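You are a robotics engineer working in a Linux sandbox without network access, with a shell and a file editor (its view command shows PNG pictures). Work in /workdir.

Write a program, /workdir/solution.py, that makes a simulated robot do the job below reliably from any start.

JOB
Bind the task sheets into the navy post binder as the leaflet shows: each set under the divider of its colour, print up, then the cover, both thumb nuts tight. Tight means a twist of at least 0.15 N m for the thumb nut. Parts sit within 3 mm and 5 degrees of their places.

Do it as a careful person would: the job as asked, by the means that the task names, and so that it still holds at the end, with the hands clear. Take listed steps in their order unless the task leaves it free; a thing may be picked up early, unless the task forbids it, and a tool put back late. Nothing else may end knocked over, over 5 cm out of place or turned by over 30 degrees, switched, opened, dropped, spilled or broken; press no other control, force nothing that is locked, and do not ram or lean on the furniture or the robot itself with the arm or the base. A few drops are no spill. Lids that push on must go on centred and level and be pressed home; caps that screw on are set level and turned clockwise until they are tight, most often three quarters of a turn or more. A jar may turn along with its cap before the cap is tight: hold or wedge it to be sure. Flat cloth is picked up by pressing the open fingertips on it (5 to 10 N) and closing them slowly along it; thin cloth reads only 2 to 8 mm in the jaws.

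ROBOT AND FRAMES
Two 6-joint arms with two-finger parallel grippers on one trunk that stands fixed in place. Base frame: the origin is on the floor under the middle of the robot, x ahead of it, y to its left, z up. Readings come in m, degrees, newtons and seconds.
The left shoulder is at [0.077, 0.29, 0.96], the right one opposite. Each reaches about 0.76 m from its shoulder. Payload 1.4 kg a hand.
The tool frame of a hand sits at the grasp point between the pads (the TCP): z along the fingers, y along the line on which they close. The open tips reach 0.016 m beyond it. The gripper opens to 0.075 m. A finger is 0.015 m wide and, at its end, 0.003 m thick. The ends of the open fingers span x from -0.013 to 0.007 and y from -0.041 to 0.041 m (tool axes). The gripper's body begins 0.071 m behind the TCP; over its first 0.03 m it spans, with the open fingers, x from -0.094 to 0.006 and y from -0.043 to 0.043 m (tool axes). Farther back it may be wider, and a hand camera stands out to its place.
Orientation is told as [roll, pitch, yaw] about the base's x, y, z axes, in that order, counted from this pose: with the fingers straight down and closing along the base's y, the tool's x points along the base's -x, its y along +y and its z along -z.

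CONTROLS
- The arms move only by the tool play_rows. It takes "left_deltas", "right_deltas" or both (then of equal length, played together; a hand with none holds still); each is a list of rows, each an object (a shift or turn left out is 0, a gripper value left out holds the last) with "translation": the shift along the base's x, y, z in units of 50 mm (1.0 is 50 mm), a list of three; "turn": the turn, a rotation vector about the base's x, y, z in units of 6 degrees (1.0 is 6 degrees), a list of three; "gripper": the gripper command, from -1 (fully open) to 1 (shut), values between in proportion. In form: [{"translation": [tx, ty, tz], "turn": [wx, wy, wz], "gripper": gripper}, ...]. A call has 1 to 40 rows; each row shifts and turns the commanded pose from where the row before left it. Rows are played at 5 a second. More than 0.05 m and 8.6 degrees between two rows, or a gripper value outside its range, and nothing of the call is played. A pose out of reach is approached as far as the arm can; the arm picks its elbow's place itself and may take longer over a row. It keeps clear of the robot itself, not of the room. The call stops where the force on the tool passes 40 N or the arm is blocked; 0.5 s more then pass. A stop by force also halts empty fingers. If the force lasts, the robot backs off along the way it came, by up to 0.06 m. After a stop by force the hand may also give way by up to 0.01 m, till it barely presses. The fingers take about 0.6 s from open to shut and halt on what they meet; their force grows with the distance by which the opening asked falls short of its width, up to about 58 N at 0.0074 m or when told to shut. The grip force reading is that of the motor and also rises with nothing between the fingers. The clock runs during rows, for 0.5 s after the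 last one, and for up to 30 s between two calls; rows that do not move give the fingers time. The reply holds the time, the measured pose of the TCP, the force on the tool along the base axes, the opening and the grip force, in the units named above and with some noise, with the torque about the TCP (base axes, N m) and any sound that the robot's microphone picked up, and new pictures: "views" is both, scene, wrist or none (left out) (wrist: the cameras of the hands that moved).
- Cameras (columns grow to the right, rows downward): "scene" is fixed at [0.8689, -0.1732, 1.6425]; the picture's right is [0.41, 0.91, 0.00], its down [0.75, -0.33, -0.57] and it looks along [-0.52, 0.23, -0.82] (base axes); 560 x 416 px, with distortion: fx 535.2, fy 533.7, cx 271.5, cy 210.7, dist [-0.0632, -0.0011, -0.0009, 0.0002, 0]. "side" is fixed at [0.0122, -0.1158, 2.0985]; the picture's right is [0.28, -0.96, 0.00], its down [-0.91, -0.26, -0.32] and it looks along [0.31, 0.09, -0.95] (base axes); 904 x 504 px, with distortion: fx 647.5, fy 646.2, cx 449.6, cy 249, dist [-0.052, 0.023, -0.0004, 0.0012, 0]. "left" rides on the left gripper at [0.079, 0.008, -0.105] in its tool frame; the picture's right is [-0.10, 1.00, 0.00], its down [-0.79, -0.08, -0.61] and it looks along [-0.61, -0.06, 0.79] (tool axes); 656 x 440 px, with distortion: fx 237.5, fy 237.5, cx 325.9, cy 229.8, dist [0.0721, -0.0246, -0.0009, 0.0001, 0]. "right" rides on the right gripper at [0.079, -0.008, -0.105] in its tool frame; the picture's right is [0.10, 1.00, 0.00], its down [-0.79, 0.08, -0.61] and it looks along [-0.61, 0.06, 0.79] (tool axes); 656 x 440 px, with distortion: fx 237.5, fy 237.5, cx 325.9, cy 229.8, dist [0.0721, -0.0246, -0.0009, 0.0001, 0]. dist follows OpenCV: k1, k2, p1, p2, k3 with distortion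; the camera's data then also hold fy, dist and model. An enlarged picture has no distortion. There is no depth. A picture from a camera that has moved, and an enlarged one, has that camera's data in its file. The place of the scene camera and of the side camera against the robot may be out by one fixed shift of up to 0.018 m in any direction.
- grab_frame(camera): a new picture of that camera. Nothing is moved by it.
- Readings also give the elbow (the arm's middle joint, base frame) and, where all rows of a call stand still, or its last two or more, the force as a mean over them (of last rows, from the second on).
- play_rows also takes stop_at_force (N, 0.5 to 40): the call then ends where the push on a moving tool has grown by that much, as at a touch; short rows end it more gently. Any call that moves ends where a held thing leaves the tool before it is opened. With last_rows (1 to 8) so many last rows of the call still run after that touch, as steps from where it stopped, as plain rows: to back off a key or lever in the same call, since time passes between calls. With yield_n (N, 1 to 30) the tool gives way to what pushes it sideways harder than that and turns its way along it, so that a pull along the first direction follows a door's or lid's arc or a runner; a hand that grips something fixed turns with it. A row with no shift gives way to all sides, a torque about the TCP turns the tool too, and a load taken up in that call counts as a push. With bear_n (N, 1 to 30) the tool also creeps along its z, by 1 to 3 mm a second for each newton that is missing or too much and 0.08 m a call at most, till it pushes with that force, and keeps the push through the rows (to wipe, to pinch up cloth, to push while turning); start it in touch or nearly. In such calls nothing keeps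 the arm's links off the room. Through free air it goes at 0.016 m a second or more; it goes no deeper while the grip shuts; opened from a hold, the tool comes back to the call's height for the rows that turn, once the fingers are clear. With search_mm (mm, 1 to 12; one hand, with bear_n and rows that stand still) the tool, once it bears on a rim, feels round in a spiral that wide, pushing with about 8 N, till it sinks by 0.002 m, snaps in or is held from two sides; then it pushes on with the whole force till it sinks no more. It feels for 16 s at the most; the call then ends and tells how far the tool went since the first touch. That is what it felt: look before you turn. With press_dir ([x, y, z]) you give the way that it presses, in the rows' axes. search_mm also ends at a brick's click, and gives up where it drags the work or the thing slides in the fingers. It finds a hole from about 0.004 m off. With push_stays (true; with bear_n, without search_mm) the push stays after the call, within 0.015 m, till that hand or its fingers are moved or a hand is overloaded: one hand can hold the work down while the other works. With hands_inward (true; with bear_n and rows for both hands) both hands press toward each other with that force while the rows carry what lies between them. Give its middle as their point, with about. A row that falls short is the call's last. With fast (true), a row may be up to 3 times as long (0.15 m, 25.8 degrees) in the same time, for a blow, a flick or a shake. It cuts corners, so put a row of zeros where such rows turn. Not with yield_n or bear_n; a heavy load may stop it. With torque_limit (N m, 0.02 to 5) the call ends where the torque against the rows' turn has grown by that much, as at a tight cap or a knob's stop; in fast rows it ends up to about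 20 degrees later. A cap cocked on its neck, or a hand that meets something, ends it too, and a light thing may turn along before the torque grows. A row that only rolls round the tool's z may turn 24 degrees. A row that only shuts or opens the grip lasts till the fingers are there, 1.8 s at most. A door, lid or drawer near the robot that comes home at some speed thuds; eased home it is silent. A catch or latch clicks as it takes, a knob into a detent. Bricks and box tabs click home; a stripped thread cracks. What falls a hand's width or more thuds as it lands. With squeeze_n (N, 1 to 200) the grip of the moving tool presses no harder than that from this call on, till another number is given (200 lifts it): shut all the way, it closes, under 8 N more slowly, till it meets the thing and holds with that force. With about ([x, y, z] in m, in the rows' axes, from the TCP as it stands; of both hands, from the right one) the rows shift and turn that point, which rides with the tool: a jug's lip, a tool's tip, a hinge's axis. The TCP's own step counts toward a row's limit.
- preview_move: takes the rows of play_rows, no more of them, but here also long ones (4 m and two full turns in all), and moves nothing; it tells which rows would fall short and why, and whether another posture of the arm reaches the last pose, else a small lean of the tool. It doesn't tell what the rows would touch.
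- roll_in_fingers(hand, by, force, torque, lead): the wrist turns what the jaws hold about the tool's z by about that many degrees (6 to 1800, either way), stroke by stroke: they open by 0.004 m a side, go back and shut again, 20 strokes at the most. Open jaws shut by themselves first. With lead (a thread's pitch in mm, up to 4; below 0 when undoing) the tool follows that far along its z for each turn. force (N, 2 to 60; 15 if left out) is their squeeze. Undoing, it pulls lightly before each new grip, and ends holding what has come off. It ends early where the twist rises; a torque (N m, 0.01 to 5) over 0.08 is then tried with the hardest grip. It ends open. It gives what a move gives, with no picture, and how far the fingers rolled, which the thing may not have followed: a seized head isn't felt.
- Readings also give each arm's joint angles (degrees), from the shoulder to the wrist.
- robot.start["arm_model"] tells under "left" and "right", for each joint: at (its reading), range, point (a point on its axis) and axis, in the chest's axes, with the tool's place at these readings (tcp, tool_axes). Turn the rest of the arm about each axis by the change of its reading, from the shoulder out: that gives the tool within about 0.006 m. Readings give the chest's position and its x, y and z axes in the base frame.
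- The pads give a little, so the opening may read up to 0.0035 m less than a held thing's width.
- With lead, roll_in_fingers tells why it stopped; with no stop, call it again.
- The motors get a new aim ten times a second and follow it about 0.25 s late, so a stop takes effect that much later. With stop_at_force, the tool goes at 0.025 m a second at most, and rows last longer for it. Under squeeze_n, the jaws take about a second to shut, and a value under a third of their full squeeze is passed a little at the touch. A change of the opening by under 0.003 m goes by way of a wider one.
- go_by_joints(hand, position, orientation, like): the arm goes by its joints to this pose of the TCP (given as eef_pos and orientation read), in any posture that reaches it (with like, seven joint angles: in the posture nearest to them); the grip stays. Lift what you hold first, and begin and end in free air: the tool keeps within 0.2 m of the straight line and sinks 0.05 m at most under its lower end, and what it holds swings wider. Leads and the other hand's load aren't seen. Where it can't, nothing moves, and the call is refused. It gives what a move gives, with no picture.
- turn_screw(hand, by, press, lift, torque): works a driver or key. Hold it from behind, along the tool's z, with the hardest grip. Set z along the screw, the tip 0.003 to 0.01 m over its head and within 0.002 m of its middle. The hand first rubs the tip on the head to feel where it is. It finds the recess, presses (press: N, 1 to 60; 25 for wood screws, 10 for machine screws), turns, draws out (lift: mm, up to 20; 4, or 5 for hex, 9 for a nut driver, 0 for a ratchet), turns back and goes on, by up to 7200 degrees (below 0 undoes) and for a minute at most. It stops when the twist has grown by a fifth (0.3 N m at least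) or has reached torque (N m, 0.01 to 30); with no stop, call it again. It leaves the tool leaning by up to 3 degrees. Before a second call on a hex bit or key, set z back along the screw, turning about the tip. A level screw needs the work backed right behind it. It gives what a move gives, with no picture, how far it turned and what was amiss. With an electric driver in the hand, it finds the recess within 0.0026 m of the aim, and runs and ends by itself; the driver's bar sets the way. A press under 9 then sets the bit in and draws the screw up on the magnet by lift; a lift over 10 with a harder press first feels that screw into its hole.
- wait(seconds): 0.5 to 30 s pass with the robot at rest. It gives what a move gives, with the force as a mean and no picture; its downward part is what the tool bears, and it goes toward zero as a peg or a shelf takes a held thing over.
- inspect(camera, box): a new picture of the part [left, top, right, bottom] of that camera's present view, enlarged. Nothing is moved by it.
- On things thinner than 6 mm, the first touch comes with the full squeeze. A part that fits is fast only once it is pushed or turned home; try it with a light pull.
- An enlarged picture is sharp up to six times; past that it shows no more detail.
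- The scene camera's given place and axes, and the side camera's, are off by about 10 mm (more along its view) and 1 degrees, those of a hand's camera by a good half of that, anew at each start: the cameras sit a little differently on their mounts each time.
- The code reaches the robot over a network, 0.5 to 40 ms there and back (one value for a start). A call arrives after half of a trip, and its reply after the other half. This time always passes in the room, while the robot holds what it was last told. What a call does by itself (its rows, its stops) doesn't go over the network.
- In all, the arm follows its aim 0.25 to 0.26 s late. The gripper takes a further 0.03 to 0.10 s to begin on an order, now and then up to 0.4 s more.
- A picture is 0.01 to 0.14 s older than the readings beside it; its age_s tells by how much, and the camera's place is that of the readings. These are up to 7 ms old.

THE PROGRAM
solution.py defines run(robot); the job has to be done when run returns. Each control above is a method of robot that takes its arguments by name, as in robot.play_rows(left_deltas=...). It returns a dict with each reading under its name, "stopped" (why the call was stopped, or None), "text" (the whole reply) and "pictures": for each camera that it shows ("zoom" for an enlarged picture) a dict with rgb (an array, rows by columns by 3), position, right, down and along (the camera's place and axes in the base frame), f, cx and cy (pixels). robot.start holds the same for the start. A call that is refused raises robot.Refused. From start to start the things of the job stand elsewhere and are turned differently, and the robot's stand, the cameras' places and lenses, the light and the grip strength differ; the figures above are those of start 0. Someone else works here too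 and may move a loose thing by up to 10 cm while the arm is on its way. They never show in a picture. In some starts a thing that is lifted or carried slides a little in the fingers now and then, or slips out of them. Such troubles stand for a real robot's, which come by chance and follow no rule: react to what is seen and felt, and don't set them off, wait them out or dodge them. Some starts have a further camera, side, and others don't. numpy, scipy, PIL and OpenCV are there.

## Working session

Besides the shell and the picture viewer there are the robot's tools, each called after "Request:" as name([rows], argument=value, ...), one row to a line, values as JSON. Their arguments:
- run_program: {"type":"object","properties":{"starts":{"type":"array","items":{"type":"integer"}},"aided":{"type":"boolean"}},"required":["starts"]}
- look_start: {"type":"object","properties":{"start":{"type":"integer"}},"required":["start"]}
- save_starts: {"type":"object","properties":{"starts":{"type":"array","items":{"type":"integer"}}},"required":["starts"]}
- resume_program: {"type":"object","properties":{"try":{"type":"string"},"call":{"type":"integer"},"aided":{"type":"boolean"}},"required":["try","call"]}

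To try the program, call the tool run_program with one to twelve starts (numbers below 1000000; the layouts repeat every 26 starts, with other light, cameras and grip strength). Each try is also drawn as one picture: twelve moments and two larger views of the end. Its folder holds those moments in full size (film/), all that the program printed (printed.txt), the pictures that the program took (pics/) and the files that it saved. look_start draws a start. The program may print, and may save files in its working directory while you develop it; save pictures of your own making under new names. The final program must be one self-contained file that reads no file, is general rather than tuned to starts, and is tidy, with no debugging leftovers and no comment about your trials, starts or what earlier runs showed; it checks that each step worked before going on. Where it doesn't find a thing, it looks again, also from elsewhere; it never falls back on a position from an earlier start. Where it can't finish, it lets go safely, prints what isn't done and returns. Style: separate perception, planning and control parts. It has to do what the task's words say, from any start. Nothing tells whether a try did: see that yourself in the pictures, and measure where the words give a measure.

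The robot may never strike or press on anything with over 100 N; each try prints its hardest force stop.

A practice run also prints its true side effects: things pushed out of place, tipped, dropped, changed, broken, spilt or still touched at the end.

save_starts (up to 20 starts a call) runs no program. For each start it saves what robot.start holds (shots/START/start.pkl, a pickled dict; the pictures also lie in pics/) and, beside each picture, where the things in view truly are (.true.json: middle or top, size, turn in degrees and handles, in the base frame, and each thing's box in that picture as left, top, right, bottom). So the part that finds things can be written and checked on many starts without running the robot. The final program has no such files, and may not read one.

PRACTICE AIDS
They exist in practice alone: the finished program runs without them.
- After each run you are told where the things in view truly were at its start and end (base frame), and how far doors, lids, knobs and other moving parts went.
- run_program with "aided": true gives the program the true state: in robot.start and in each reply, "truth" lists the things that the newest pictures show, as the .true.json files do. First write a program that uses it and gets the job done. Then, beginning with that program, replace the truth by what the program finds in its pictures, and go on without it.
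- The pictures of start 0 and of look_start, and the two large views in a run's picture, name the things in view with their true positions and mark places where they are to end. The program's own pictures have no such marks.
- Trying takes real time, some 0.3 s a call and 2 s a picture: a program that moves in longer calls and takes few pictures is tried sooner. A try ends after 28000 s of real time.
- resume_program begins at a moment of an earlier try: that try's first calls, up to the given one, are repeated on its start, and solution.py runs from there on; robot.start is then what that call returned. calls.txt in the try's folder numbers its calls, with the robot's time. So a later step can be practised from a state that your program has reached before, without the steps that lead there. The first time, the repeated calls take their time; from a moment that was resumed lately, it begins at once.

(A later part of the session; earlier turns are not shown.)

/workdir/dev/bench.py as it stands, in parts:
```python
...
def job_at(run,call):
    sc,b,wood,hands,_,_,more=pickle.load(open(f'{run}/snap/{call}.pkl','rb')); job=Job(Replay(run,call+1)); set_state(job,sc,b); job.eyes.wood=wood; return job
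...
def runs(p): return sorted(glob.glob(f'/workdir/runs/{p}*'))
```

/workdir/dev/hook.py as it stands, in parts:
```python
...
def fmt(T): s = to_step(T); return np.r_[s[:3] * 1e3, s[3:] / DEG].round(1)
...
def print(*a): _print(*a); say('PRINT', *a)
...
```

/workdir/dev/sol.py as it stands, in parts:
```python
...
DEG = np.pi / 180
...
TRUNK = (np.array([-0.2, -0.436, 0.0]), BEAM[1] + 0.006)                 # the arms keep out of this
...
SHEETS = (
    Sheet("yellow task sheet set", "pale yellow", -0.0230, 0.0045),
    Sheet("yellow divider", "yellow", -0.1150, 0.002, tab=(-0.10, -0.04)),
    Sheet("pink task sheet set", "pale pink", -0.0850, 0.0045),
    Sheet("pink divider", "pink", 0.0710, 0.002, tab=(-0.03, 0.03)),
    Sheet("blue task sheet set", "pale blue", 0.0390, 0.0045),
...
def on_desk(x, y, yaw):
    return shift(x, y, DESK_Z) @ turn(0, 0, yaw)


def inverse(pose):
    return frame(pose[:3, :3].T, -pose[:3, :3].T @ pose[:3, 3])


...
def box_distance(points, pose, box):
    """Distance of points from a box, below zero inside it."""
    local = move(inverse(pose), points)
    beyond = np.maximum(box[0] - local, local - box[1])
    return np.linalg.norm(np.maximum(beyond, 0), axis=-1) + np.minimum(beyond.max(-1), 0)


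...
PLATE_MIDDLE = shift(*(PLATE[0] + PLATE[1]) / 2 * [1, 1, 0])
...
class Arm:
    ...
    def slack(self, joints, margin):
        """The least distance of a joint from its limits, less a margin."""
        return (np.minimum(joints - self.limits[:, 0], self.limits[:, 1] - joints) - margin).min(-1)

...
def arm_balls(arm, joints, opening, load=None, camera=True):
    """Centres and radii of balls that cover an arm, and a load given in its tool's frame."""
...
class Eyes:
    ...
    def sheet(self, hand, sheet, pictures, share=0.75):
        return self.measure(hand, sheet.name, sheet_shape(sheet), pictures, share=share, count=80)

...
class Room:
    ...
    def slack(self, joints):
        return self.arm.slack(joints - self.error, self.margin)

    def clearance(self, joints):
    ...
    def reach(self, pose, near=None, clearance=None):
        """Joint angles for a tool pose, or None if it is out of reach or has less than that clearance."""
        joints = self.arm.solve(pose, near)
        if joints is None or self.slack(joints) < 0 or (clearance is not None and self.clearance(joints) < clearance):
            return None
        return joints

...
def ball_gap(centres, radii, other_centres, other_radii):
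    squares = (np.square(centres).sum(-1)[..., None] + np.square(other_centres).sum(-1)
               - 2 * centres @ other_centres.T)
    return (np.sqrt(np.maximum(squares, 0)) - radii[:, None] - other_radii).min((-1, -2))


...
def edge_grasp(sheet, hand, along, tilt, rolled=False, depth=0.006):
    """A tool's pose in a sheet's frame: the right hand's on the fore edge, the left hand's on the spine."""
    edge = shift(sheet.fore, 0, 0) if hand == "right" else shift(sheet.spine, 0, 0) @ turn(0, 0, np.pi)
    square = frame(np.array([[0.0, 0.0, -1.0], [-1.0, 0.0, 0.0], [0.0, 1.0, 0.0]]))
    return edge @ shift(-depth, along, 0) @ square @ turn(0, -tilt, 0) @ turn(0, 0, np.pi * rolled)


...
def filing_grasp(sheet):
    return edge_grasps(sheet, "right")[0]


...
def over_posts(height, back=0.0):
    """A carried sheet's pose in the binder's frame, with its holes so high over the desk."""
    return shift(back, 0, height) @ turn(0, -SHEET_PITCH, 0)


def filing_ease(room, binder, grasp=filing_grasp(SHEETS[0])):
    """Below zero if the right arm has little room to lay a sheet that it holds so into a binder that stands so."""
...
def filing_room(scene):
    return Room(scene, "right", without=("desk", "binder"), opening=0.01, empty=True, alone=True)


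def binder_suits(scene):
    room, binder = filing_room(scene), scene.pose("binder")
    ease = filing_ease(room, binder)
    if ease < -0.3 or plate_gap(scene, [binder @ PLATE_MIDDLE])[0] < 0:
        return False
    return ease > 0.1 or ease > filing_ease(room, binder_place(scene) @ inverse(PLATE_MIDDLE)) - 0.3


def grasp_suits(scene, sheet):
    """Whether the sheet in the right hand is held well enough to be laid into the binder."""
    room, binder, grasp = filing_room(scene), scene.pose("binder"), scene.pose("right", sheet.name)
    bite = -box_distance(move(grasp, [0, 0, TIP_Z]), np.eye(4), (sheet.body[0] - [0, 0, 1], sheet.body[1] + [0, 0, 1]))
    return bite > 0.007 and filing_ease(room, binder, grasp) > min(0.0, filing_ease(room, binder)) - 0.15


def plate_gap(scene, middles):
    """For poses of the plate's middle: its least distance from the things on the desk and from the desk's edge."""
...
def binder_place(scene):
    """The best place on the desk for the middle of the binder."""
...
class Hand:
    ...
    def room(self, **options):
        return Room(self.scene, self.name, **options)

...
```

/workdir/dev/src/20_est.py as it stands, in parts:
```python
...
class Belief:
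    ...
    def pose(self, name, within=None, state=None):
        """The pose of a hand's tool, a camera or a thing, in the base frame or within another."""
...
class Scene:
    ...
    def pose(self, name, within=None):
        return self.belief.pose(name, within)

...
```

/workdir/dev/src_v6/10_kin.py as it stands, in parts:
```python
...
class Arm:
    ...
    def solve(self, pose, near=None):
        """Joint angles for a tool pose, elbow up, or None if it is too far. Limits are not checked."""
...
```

```bash
cd /workdir/dev; export OMP_NUM_THREADS=1 OPENBLAS_NUM_THREADS=1; grep "  m[0-9]" ../runs/032_start143/log.txt | tail -22 | cut -c1-130; tail -12 ../runs/032_start143/log.txt | cut -c1-160; cat > t18.py <<'EOF'
from bench import *
run=runs('032_start143')[0]
for n in (66,86):
    job=job_at(run,n); sc=job.scene; sheet=SHEETS[0]; room=filing_room(sc); b=sc.pose('binder'); g=sc.pose('right',sheet.name)
    print(n,'binder',fmt(b),'front/back',sc.front,sc.back,'sorter',fmt(sc.pose('sorter')))
    print(' grasp',fmt(inverse(filing_grasp(sheet))@g),'ease',filing_ease(room,b),filing_ease(room,b,g),'best',fmt(binder_place(sc)),filing_ease(room,binder_place(sc)@inverse(PLATE_MIDDLE)),'suits',binder_suits(sc),grasp_suits(sc,sheet))
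    r=job.right.room(); goal=r.reach(b@over_posts(0.065,0.035)@g); print(' here',r.here/DEG,r.clearance(r.here),'goal',goal/DEG,r.clearance(goal),r.slack(goal)/DEG, 'left',fmt(sc.pose('left')),'right',fmt(sc.pose('right')))
    for q in (r.here,goal):
        c,rad=arm_balls(r.arm,q,r.opening,r.load); print('  ',[round(float((box_distance(c,*s)-rad).min())*1e3) for s in r.solids],'other',ball_gap(c,rad,*r.other))
EOF
python3 t18.py
```

```text
  11    7.6   m8 left sorter: True 0.87 0.74 588 d [ 0.3  0.1 -0.   0.1  0.1  0. ]
  15   13.8   m9 left binder: True 0.96 0.95 523 d [ 1.7  0.2 -1.3  0.1 -0.5 -0. ]
  15   13.8   m10 left sorter: False 0.91 0.70 57 d [-0.2  0.3 -0.5  0.1  0.  -0. ]
  17   13.8   m11 left left: True 0.97 0.97 235 d [ 0.  0. -0.  0.  0.  0.]
  19   18.3   m12 right sorter: True 0.75 0.72 1957 d [-13.9   6.   -2.    1.2   0.1   0. ]
  21   21.8   m13 right sorter: True 0.78 0.75 1951 d [ 0.4  0.2 -3.2 -0.6 -0.2 -0. ]
  23   21.8   m14 right right: True 0.91 0.91 235 d [-0.1 -0.1  0.3 -0.1 -0.  -0.2]
  27   35.9     m15 left binder: True 0.98 0.98 358 d [ 1.2  1.8 -1.5 -0.1  0.2 -0. ]
  29   37.8     m16 left binder: True 0.99 0.99 344 d [-0.7  0.7  0.2 -0.1  0.1 -0. ]
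  36   51.4     m17 left binder: False 0.45 0.44 289 d [ 23.8  -4.8  12.5   3.5   0.8 -26.1]
  37   51.4       m18 left binder: True 1.00 0.99 224 d [ 0.9  4.3  0.1 -0.3 -0.1  0.6]
  38   51.4       m19 left binder: True 1.00 0.99 224 d [-0.2 -7.   0.1  0.1  0.   0.6]
  39   51.4       m20 left binder: True 0.97 0.97 439 d [-0.3  0.3  0.7  0.1  0.  -0. ]
  41   59.8     m21 left binder: True 0.97 0.97 297 d [ 0.3 -1.7 -0.9 -0.1  0.1  0.1]
  43   61.7     m22 left binder: True 0.94 0.93 269 d [-1.3 -0.3 -0.3 -0.1 -0.   0.1]
  53   75.9     m23 left binder: True 0.98 0.98 318 d [ 1.8 -0.4 -0.  -0.2 -0.3 -0. ]
  56   78.6    m24 left binder: True 0.98 0.98 467 d [-0.9 -3.3  0.7 -0.3  0.1  0.2]
  59   84.9    m25 right sorter: True 0.75 0.72 1563 d [-1.2 -0.2  1.   0.2  0.4 -0.1]
  59   84.9    m26 right yellow task sheet set: True 0.96 0.96 240 d [ 0.1 -0.5 -0.1 -0.1  0.   0. ]
  66  105.2    m27 left yellow task sheet set: True 0.95 0.95 407 d [-3.   8.5 -1.9  0.2 -0.1 -0.4]
  66  105.2    m28 left binder: True 0.97 0.96 347 d [-0.1  0.1  0.3 -0.  -0.   0. ]
  86  160.9     m29 left binder: True 0.99 0.99 460 d [-0.6 -2.8  0.6 -0.2  0.   0.1]
  86  160.9  snap bind_sheet
  86  160.9  > bind_sheet yellow task sheet set
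  86  160.9   > present_sheet yellow task sheet set
  86  160.9    > watch_posts
  86  160.9    ! no free way for the arm
  86  160.9   ! no free way for the arm
  86  160.9  PRINT Stopped: no free way for the arm.
  86  160.9  snap finish
  86  160.9  > finish
  86  160.9   > let_go left
  88  194.5   > let_go right
  94  220.5  PRINT Not done: the yellow task sheet set is not bound; the yellow divider is not bound; the pink task sheet set is not bound; the pink divider is 
66 binder [ 418.98  405.16  750.03   -0.03    0.01 -104.47] front/back 0.28000000000000014 0.6050000000000004 sorter [444.52  12.01 749.94  -0.11   0.02   0.37]
 grasp [ 4.34  0.14 -6.04  0.01  0.01  0.36] ease -0.07144375198203559 -0.3508353494289185 best [ 402.5  340.   750.    -0.    -0.  -105. ] -0.0934853983411632 suits True False
 here [ 64.65  62.29 100.61 -63.93 110.32  88.23] 0.013187901688427255 goal [ 65.3   61.41 103.12 -67.14 109.84  88.87] 0.002992439181832833 14.08003312348025 left [402.07 390.   949.45  -0.81 179.65   0.29] right [342.58 257.99 826.72  40.72 108.92  90.66]
   [44, 13, 88, 125, 189, 45, 50, 45, 21, 22, 147, 151, 123, 37, 85, 62, 103, 222, 71, 44] other 0.12457705127296842
   [49, 3, 103, 137, 195, 49, 56, 57, 33, 33, 147, 153, 125, 36, 88, 65, 106, 223, 77, 50] other 0.11447865778729781
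86 binder [ 418.53  405.43  750.04   -0.04    0.01 -104.39] front/back 0.28000000000000014 0.6050000000000004 sorter [444.54  11.96 749.94  -0.11   0.01   0.37]
 grasp [-0.  0.  0.  0.  0. -0.] ease -0.06715992481014288 -0.0671599248101018 best [ 402.5  340.   750.    -0.    -0.  -105. ] -0.0934853983411632 suits True True
 here [ 10.44 -38.14 144.06 -16.37  49.95  90.55] 0.07245664904673622 goal [ 64.53  61.93 101.79 -66.37 109.01  88.4 ] 0.010069972362700873 15.01433531198709 left [404.13 388.39 947.94  -1.33 179.83  -1.2 ] right [ 311.76 -110.52 1159.95   37.64  104.05  104.84]
   [229, 76, 293, 223, 323, 369, 337, 462, 536, 531, 234, 223, 243, 260, 249, 255, 253, 240, 232, 422] other 0.2498129508805048
   [48, 10, 104, 137, 196, 48, 51, 57, 33, 33, 144, 149, 121, 37, 84, 60, 101, 220, 72, 49] other 0.11276763417829112
```

```bash
cd /workdir/dev; export OMP_NUM_THREADS=1 OPENBLAS_NUM_THREADS=1; cat t6.py; cat > t18.py <<'EOF'
from bench import *
run=runs('032_start143')[0]
job=job_at(run,66); sc=job.scene; room=filing_room(sc)
for tilt in (30,):
  g=edge_grasp(SHEETS[0],'right',-0.04,tilt*DEG)
  for yaw in (-120,-110,-100,-90,-80,-70):
    print('tilt',tilt,'yaw',yaw)
    for x in np.arange(0.38,0.5,0.02):
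        row=[]
        for y in np.arange(0.3,0.5,0.02):
            p=on_desk(x,y,yaw*DEG); row.append(f"{filing_ease(room,p@inverse(PLATE_MIDDLE),g):5.1f}{'*' if plate_gap(sc,[p])[0]<0.01 else ' '}")
        print(f'{x:.2f}',''.join(row))
b=sc.pose('binder'); q=room.arm.solve(b@over_posts(0.028)@g); print(q/DEG, room.arm.range/DEG if hasattr(room.arm,'range') else '', room.slack(q)/DEG)
c,rad=arm_balls(room.arm,q,0.01); d=box_distance(c,np.eye(4),TRUNK)-rad; print(np.argmin(d),c[np.argmin(d)],d.min())
EOF
python3 t18.py; sed -n 1,66p src/10_kin.py
```

```text
from bench import *
import time
for s in range(26):
    sc=true_scene(s); way=binder_way(sc); b=way[-1]@inverse(PLATE_MIDDLE); so=sc.pose('sorter'); t=time.time()
    g,steps=post_stroke(sc,way)
    picks=[nut_pick(sc,n) for n in sc.nuts]
    E=[p and (p[0][0]+'dn'[not fit_to_screw(p[1])],round(float(nut_ease(Room(sc,p[0],without=[n],opening=NUT_OPENING,alone=True),sc.pose(n)@p[1])),1)) for p,n in zip(picks,sc.nuts)]
    sc.belief.place('binder',b,lying(.001,.01)); sc.bound=4
    print(s,fmt(way[-1])[[0,1,5]],round(filing_ease(filing_room(sc),b),2),steps,len(way),E,[int(pushing_poses(sc,move(b,list(n))) is not None) for n in stack_nudges(SHEETS[3])],round(time.time()-t,1))
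tilt 30 yaw -120
0.38  -2.7* -2.6  -2.6  -2.6  -2.5  -2.5  -2.5  -1.0  -1.0  -1.0 
0.40  -2.0  -2.0  -1.9  -1.9  -1.9  -1.8  -1.8  -1.0  -1.0  -1.0 
0.42  -1.3  -1.3  -1.2  -1.2  -1.2  -1.2  -2.0  -1.0  -1.0  -1.0 
0.44  -0.6  -0.6  -0.5  -0.5  -0.6  -0.6  -1.0  -1.0  -1.0  -1.0 
0.46  -0.3* -0.3* -0.2* -0.2* -0.1* -0.9* -1.0* -1.0* -1.0* -1.0*
0.48  -0.3* -0.3* -0.2* -0.3* -0.3* -1.0* -1.0* -1.0* -1.0* -1.0*
tilt 30 yaw -110
0.38  -1.5  -1.4  -1.4  -1.4  -1.4  -1.4  -1.4  -1.4  -1.0  -1.0 
0.40  -0.8  -0.8  -0.7  -0.7  -0.6  -0.6  -0.7  -0.8  -1.0  -1.0 
0.42  -0.5  -0.1  -0.2  -0.2  -0.1  -0.1  -0.1  -2.0  -1.0  -1.0 
0.44  -0.8  -0.3  -0.3  -0.2  -0.2  -0.2  -0.3  -1.0  -1.0  -1.0 
0.46  -0.8  -0.3  -0.3  -0.3  -0.3  -0.3  -1.2  -1.0  -1.0  -1.0 
0.48  -1.0* -0.8* -0.4* -0.4* -0.3* -0.2* -1.0* -1.0* -1.0* -1.0*
tilt 30 yaw -100
0.38  -0.6  -0.6  -0.6  -0.6  -0.6  -0.6  -0.6  -0.6  -0.9  -1.0 
0.40  -0.9  -0.5  -0.2  -0.3  -0.2  -0.2  -0.2  -0.1  -1.0  -1.0 
0.42  -0.9  -0.5  -0.3  -0.3  -0.2  -0.3  -0.2  -0.5  -1.0  -1.0 
0.44  -1.6  -1.1  -1.0  -0.5  -0.3  -0.3  -0.2  -1.4  -1.0  -1.0 
0.46  -1.8  -1.7  -1.6  -0.9  -0.5  -0.3  -0.2  -1.0  -1.0  -1.0 
0.48  -2.1* -1.8* -1.7* -1.4* -1.1* -0.8* -1.0* -1.0* -1.0* -1.0*
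tilt 30 yaw -90
0.38  -0.9  -0.8  -0.4  -0.4  -0.2  -0.3  -0.3  -0.2  -0.6  -1.0 
0.40  -1.4  -1.4  -1.2  -1.2  -0.6  -0.3  -0.3   0.0  -1.6  -1.0 
0.42  -2.0  -2.0  -1.8  -1.6  -0.9  -0.7  -0.3  -0.2  -1.0  -1.0 
0.44  -2.0  -2.0  -1.8  -1.6  -1.6  -1.2  -1.0  -1.2  -1.0  -1.0 
0.46  -2.0  -2.0  -1.8  -1.7  -1.6  -1.6  -1.7  -1.0  -1.0  -1.0 
0.48  -2.0  -2.0  -2.0  -1.8  -2.0  -1.8  -1.0  -1.0  -1.0  -1.0 
tilt 30 yaw -80
0.38  -1.9* -1.8  -1.6  -2.0  -1.4  -1.2  -0.7  -0.6  -1.1  -1.0 
0.40  -2.0* -1.8  -1.6  -2.0  -1.5  -1.6  -1.3  -1.3  -1.0  -1.0 
0.42  -2.0* -1.8  -1.6  -2.0  -1.8  -1.9  -2.0  -1.0  -1.0  -1.0 
0.44  -2.0* -1.8  -1.9  -2.0  -2.0  -1.8  -1.9  -1.0  -1.0  -1.0 
0.46  -2.0* -1.8  -2.0  -2.0  -2.0  -1.8  -1.0  -1.0  -1.0  -1.0 
0.48  -2.0* -1.8* -2.0* -2.0* -2.0* -1.0* -1.0* -1.0* -1.0* -1.0*
tilt 30 yaw -70
0.38  -2.0* -1.8  -1.7  -2.0  -1.8  -1.9  -2.0  -1.6  -1.0  -1.0 
0.40  -2.0* -1.9* -1.8  -2.0  -1.9  -1.9  -2.0  -1.0  -1.0  -1.0 
0.42  -2.0* -1.8* -1.8  -2.1  -2.0  -1.8  -1.0  -1.0  -1.0  -1.0 
0.44  -2.0* -1.8* -1.9  -2.0  -2.0  -1.0  -1.0  -1.0  -1.0  -1.0 
0.46  -2.0  -1.8  -1.9  -2.0  -2.0  -1.0  -1.0  -1.0  -1.0  -1.0 
0.48  -2.0* -1.9* -2.0* -1.9* -1.0* -1.0* -1.0* -1.0* -1.0* -1.0*
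[ 65.31  72.86  86.82 -62.3  109.86  88.51]  18.920624922646063
72 [0.21 0.27 0.8 ] 0.019013857396064697
# =============================================================================================
# Kinematics
# =============================================================================================

FINGERS_DOWN = frame(np.diag([-1.0, 1.0, -1.0]))
MOVING_JOINTS = [0, 1, 3, 4, 5, 6]
FULL_OPENING = 0.075
TIP_Z = 0.016           # the fingertips, along the tool's z
ROLL_AXIS_X = -0.044    # the last joint's axis, along the tool's x
WRIST_Z = -0.185        # where the last two axes meet, along the tool's z
LINK_MASSES = np.array([1.4, 1.0, 0.45, 0.4, 0.7])
JOINT_GIVE = np.array([0.0, 0.055, 0.055, 0.6, 0.9, 0.0]) * DEG   # per N m


def read_pose(reply, hand):
    axes = Rotation.from_euler("xyz", reply[f"{hand}_orientation"], degrees=True).as_matrix()
    return frame(axes, reply[f"{hand}_eef_pos"]) @ FINGERS_DOWN


def read_joints(reply, hand):
    return np.array(reply[f"{hand}_joint angles"])[MOVING_JOINTS] * DEG


class Arm:
    """The chain of one arm, as robot.start describes it."""

    def __init__(self, start, hand):
        model = start["arm_model"][hand]
        chest = frame(Rotation.from_matrix(np.array(start["chest axes"]).T).as_matrix(), start["chest position"])
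        self.zero = np.array(model["at"])[MOVING_JOINTS] * DEG
        self.limits = np.array(model["range"])[MOVING_JOINTS] * DEG
        self.points = move(chest, np.array(model["point"])[MOVING_JOINTS])
        self.axes = unit(np.array(model["axis"])[MOVING_JOINTS]) @ chest[:3, :3].T
        self.tool = chest @ frame(Rotation.from_matrix(np.array(model["tool_axes"]).T).as_matrix(), model["tcp"])
        self.cross = np.array([np.cross(np.eye(3), axis) for axis in self.axes])

    def chain(self, joints):
        """Tool poses, joint points and joint axes for one set of joint angles or many."""
        angle = (np.asarray(joints) - self.zero)[..., None, None]
        steps = np.zeros(angle.shape[:-2] + (4, 4))
        turns = np.eye(3) + np.sin(angle) * self.cross + (1 - np.cos(angle)) * (self.cross @ self.cross)
        steps[..., :3, :3] = turns
        steps[..., :3, 3] = self.points - (turns @ self.points[..., None])[..., 0]
        steps[..., 3, 3] = 1
        for i in range(1, 6):
            steps[..., i, :, :] = steps[..., i - 1, :, :] @ steps[..., i, :, :]
        points = (steps[..., :3, :3] @ self.points[..., None])[..., 0] + steps[..., :3, 3]
        axes = (steps[..., :3, :3] @ self.axes[..., None])[..., 0]
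        return steps[..., 5, :, :] @ self.tool, points, axes

    def forward(self, joints):
        return self.chain(joints)[0]

    def sag(self, joints):
        """How far the arm's weight bends the joints beyond what the motors read."""
        tool, points, axes = self.chain(joints)
        centres = np.array([(points[1] + points[2]) / 2, (points[2] + points[3]) / 2, points[4], points[5],
                            move(tool, [ROLL_AXIS_X, 0, -0.11])])
        lever = centres[None] - points[:, None]
        torque = 9.81 * LINK_MASSES * (lever[..., 0] * axes[:, 1:2] - lever[..., 1] * axes[:, 0:1])
        return JOINT_GIVE * np.triu(torque, -1).sum(1)

    def slack(self, joints, margin):
        """The least distance of a joint from its limits, less a margin."""
        return (np.minimum(joints - self.limits[:, 0], self.limits[:, 1] - joints) - margin).min(-1)
```

```bash
cd /workdir/dev; wc -l src/*; ls /workdir/runs | tail -20; tail -60 /workdir/runs/032_start142/log.txt
```

```text
   223 src/00_head.py
   134 src/10_kin.py
   220 src/20_est.py
   370 src/30_vision.py
   192 src/40_search.py
   276 src/45_eyes.py
   181 src/50_plan.py
   394 src/55_task.py
   143 src/60_ctl.py
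   646 src/70_job.py
  2779 total
027_start132
027_start133
027_start134
027_start135
028_start135
029_start128
030_start131
031_start128
032_start136
032_start137
032_start138
032_start139
032_start140
032_start141
032_start142
032_start143
032_start144
032_start145
032_start146
032_start147
 478  773.8      = <generator object Job.nut_places at 0x7f4f9ef3ad60> 
 478  773.8     > look_at left [0.585, 0.083, 0.759]
 479  775.7      = True 
 480  775.7     m137 left sorter: False 0.94 0.93 77 d [-0.1  0.4  0.2  0.1 -0.1 -0.2]
 483  780.7     > look_at left [0.581, 0.081, 0.759]
 484  785.6      = True 
 485  785.6     m138 left sorter: True 1.00 1.00 164 d [ 2.3 -2.4 -1.7  0.1 -0.3  0.2]
 485  785.6     > look_at left [0.478, 0.117, 0.75]
 486  788.1      = True 
 487  788.1     m139 left sorter: True 1.00 1.00 225 d [-1.   2.2 -0.1  0.   0.2 -0. ]
 488  792.5     > look_at right [0.478, -0.253, 0.75]
 489  795.6      = True 
 490  795.6     m140 right sorter: True 0.98 0.98 234 d [-0.1  0.1 -1.   0.1 -0.   0.1]
 492  800.1     > look_at left [0.478, 0.297, 0.75]
 493  804.0      = True 
 494  804.0     m141 left sorter: False 0.99 0.99 89 d [-1.1  0.5 -1.   0.1 -0.  -0.2]
 494  804.0     > look_at left [0.478, -0.053, 0.75]
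 495  807.5      = True 
 496  807.5     m142 left sorter: True 0.96 0.96 224 d [ 4.6 -2.7  3.2 -0.8 -0.1 -0. ]
 498  807.5     > look_at left [0.478, 0.547, 0.75]
 499  814.3      = True 
 500  814.3     m143 left sorter: False 0.00 0.00 0 d [0. 0. 0. 0. 0. 0.]
 500  814.3     ! no loose thumb nut is to be found within reach
 500  814.3    ! no loose thumb nut is to be found within reach
 500  814.3   ! no loose thumb nut is to be found within reach
 500  814.3  PRINT Trying again: no loose thumb nut is to be found within reach.
 500  814.3  > back_off
 500  814.3  snap fasten
 500  814.3  > fasten 0
 500  814.3   > fetch_nut
 500  814.3    > find_nut
 500  814.3     > nut_places
 500  814.3      = <generator object Job.nut_places at 0x7f4f9ef3ad60> 
 503  816.8     > look_at left [0.581, 0.081, 0.759]
 504  822.1      = True 
 505  822.1     m144 left sorter: False 0.94 0.93 79 d [ 0.8  1.8 -0.2  0.2 -0.1  0. ]
 505  822.1     > look_at left [0.478, 0.116, 0.75]
 506  824.6      = True 
 507  824.6     m145 left sorter: True 1.00 0.99 185 d [-0.8  1.8 -0.2 -0.2  0.3 -0. ]
 508  828.9     > look_at right [0.478, -0.254, 0.75]
 509  832.2      = True 
 510  832.2     m146 right sorter: True 1.00 1.00 165 d [-1.  -0.8 -0.2  0.1  0.1  0.1]
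 511  835.9     > look_at left [0.478, 0.296, 0.75]
 512  839.1      = True 
 513  839.1     m147 left sorter: True 0.98 0.98 183 d [-0.3 -1.7 -2.   0.  -0.2 -0.3]
 513  839.1     > look_at left [0.478, -0.054, 0.75]
 514  842.3      = True 
 515  842.3     m148 left sorter: True 0.98 0.98 186 d [ 2.2  0.1  1.5 -0.7  0.3  0.2]
 516  842.3     > look_at left [0.478, 0.546, 0.75]
 517  848.5      = True 
 518  848.5     m149 left sorter: False 0.00 0.00 0 d [0. 0. 0. 0. 0. 0.]
 518  848.5     ! no loose thumb nut is to be found within reach
 518  848.5    ! no loose thumb nut is to be found within reach
 518  848.5   ! no loose thumb nut is to be found within reach
 518  848.5  PRINT Stopped: no loose thumb nut is to be found within reach.
 518  848.5  snap finish
 518  848.5  > finish
 518  848.5   > let_go left
 520  852.2   > let_go right
 522  855.7  PRINT Not done: the nut of post 1 is not tight.
```

```bash
cd /workdir/dev; cat src/50_plan.py
```

```text
# =============================================================================================
# Planning
# =============================================================================================

JOINT_MARGIN = np.array([4, 4, 14, 4, 12, 4]) * DEG
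TRANSIT_CLEARANCE = 20 * MM
ARM_GAP = 15 * MM       # the arms keep this much farther from each other than from things


def upright(x, y, z, yaw=0.0, tilt=0.0, lean=0.0):
    """A tool pose with the fingers down, tilted away from its camera's side, leant to the left, then turned."""
    return shift(x, y, z) @ turn(0, 0, yaw) @ turn(lean, 0, 0) @ FINGERS_DOWN @ turn(0, -tilt, 0)


class Room:
    """The free room of one arm, as the scene stands now. Joint angles are true ones."""

    def __init__(self, scene, hand, without=(), opening=None, empty=False, alone=False):
        self.arm = scene.belief.arms[hand]
        self.here = scene.belief.true_joints(hand)
        self.error = self.here - scene.belief.joints[hand]
        self.opening = scene.belief.opening[hand] if opening is None else opening
        self.load = None if empty else scene.load(hand)
        self.solids = scene.solids(without)
        self.other = None if alone else scene.balls(OTHER[hand])
        self.front, self.back, self.margin = scene.front, scene.back, JOINT_MARGIN

    def slack(self, joints):
        return self.arm.slack(joints - self.error, self.margin)

    def clearance(self, joints):
        centres, radii = arm_balls(self.arm, joints, self.opening, self.load)
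        gap = np.min([(box_distance(centres, pose, box) - radii).min(-1) for pose, box in self.solids], 0)
        if self.other is not None:
            gap = np.minimum(gap, ball_gap(centres, radii, *self.other) - ARM_GAP)
        if self.load is not None:
            load = centres[..., -len(self.load):, :]
            apart = np.linalg.norm(load[..., None, :] - centres[..., None, :6, :], axis=-1)
            over_desk = load[..., 0].mean(-1) - self.front - 0.01
            gap = np.minimum(gap, np.minimum((apart - radii[:6]).min((-1, -2)), over_desk))
        return gap

    def reach(self, pose, near=None, clearance=None):
        """Joint angles for a tool pose, or None if it is out of reach or has less than that clearance."""
        joints = self.arm.solve(pose, near)
        if joints is None or self.slack(joints) < 0 or (clearance is not None and self.clearance(joints) < clearance):
            return None
        return joints

    def hand_clearance(self, pose, opening):
        balls = hand_balls(opening)
        return min((box_distance(move(pose, balls[:, :3]), *solid) - balls[:, 3]).min() for solid in self.solids)

    def visit(self, poses, near=None, partly=False):
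        """Joint angles for poses that lie near each other; None, or those of the first ones, if one is out of reach."""
        path = []
        for pose in poses:
            near = self.reach(pose, near)
            if near is None:
                return np.array(path) if partly else None
            path.append(near)

    def ease(self, poses):
        """From 1 up if the arm is at ease at all these poses in the air, below zero if one cannot be had."""
        path = self.visit(poses)
        if path is None:
            return -1.0
        return min(self.slack(path).min() / (12 * DEG), (self.clearance(path).min() - 0.015) / 0.025)

    def extent(self, poses, clearance, near=None):
        """How many of a run of poses the arm gets through, and from 0 to 1 how far it keeps from its limits."""
        path = self.visit(poses, near, partly=True)
        count = int(np.argmax(np.r_[self.clearance(path) < clearance, True])) if len(path) else 0
        return count, min(1.0, self.slack(path[:count]).min() / (10 * DEG)) if count else 0.0

    def line(self, poses, near=None, clearance=None):
        """Joint angles along straight ways through poses, or None."""
        path = [self.reach(poses[0], near)]
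        for start, end in zip(poses, poses[1:]):
            step = to_step(inverse(start) @ end)
            count = int(max(np.linalg.norm(step[:3]) / 0.012, np.linalg.norm(step[3:]) / (5 * DEG))) + 1
            for i in range(1, count + 1):
                if path[-1] is not None:
                    path.append(self.reach(between(start, end, i / count), path[-1]))
        if path[-1] is None or (clearance is not None and self.clearance(np.array(path)).min() < clearance):
            return None

    def route(self, goal):
        """A way through free air to the goal's joint angles: straight if it can be, else by random trees."""
        ends = np.array([self.here, goal])
        at_ends, slack = self.clearance(ends) - 2 * MM, min(0.0, self.slack(ends).min() - 1e-3)

        def free(a, b):
            steps = np.linspace(a, b, int(np.abs(b - a).max() / (2 * DEG)) + 2)
            for part in (steps[::-4], steps):
                eased = (at_ends + 0.06 * np.linalg.norm(part[:, None] - ends, axis=2)).min(1)
                if (self.clearance(part) < np.minimum(TRANSIT_CLEARANCE, eased)).any():
                    return False
            return self.slack(b) >= slack

        path = ends if free(*ends) else shortened(tree_search(ends, free), free)
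        return path if self.load is None else self.lowered(path, free)

    def lowered(self, path, free):
        """Bend a way so that the load keeps low and over the middle of the desk."""
        def price(joints):
            load = (self.arm.forward(joints) @ np.r_[self.load[:, :3].mean(0), 1])[..., :3]
            return (0.15 + load[..., 2] - DESK_Z + 1.5 * np.abs(load[..., 0] - (self.front + self.back) / 2)
                    + 12 * np.maximum(0, 2 * TRANSIT_CLEARANCE - self.clearance(joints)))

        path = np.vstack([np.linspace(a, b, int(np.abs(b - a).max() / (25 * DEG)) + 2)[:-1]
                          for a, b in zip(path, path[1:])] + [path[-1]])
        prices, rng = price(path), np.random.default_rng(0)
        for sigma, i in itertools.product(np.geomspace(9, 3, 10) * DEG, range(1, len(path) - 1)):
            tries = np.vstack([path[i], (2 * path[i] + path[i - 1] + path[i + 1]) / 4 + sigma * rng.normal(size=(20, 6)),
                               path[i] + sigma * rng.normal(size=(20, 6))])
            own = price(tries)
            costs = sum(np.linalg.norm(tries - path[j], axis=1) ** 1.5 * (own + prices[j]) for j in (i - 1, i + 1))
            for k in np.argsort(costs)[:3]:
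                if k == 0 or (free(path[i - 1], tries[k]) and free(tries[k], path[i + 1])):
                    path[i], prices[i] = tries[k], own[k]
                    break
        return path


def tree_search(ends, free):
    """Grow a random tree from each end until they meet."""
    rng = np.random.default_rng(0)
    trees = [[(ends[0], None)], [(ends[1], None)]]
    for attempt in range(1500):
        aim = ends[0] + rng.random() * (ends[1] - ends[0]) + rng.normal(size=6) * rng.uniform(8, 35) * DEG
        own, other = trees[attempt % 2], trees[1 - attempt % 2]
        parent = min(own, key=lambda node: np.linalg.norm(node[0] - aim))
        step = aim - parent[0]
        joints = parent[0] + step * min(1.0, 25 * DEG / np.linalg.norm(step))
        if not free(parent[0], joints):
            continue
        own.append((joints, parent))
        partner = min(other, key=lambda node: np.linalg.norm(node[0] - joints))
        if free(joints, partner[0]):
            path = branch(own[-1])[::-1] + branch(partner)
            return path if attempt % 2 == 0 else path[::-1]
    raise Trouble("no free way for the arm")


def ball_gap(centres, radii, other_centres, other_radii):
    squares = (np.square(centres).sum(-1)[..., None] + np.square(other_centres).sum(-1)
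               - 2 * centres @ other_centres.T)
    return (np.sqrt(np.maximum(squares, 0)) - radii[:, None] - other_radii).min((-1, -2))


def branch(node):
    return [node[0]] + (branch(node[1]) if node[1] else [])


def shortened(path, free):
    for _ in range(2):
        points = [a + (b - a) * share for a, b in zip(path, path[1:]) for share in (0, 0.5)] + [path[-1]]
        path, at = [points[0]], 0
        while at < len(points) - 1:
            at = next((i for i in range(len(points) - 1, at + 1, -1) if free(points[at], points[i])), at + 1)
            path.append(points[at])


GAZE = unit(np.array([0.0, -0.32, 1.0]))     # in a hand camera's frame: clear of the fingers


def viewpoints(scene, hand, point, distance=0.27, yaws=(0, -25, 25, -50, 50, -75, 75), tilts=(0, 12, 24, 36)):
    """Joint angles, the likeliest first, at which a hand's camera has a point in view above the fingers."""
    room = Room(scene, hand)
    in_tool = move(scene.pose(f"{hand} camera", hand), distance * GAZE)
    ways = itertools.product(yaws, tilts)
    for yaw, tilt in sorted(ways, key=lambda way: abs(way[0] - yaws[0]) + 2 * way[1] + 50 * scene.whim()):
        joints = room.reach(upright(*point, yaw * DEG, tilt * DEG) @ shift(*-in_tool), clearance=TRANSIT_CLEARANCE)
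        if joints is not None:
            yield joints
```

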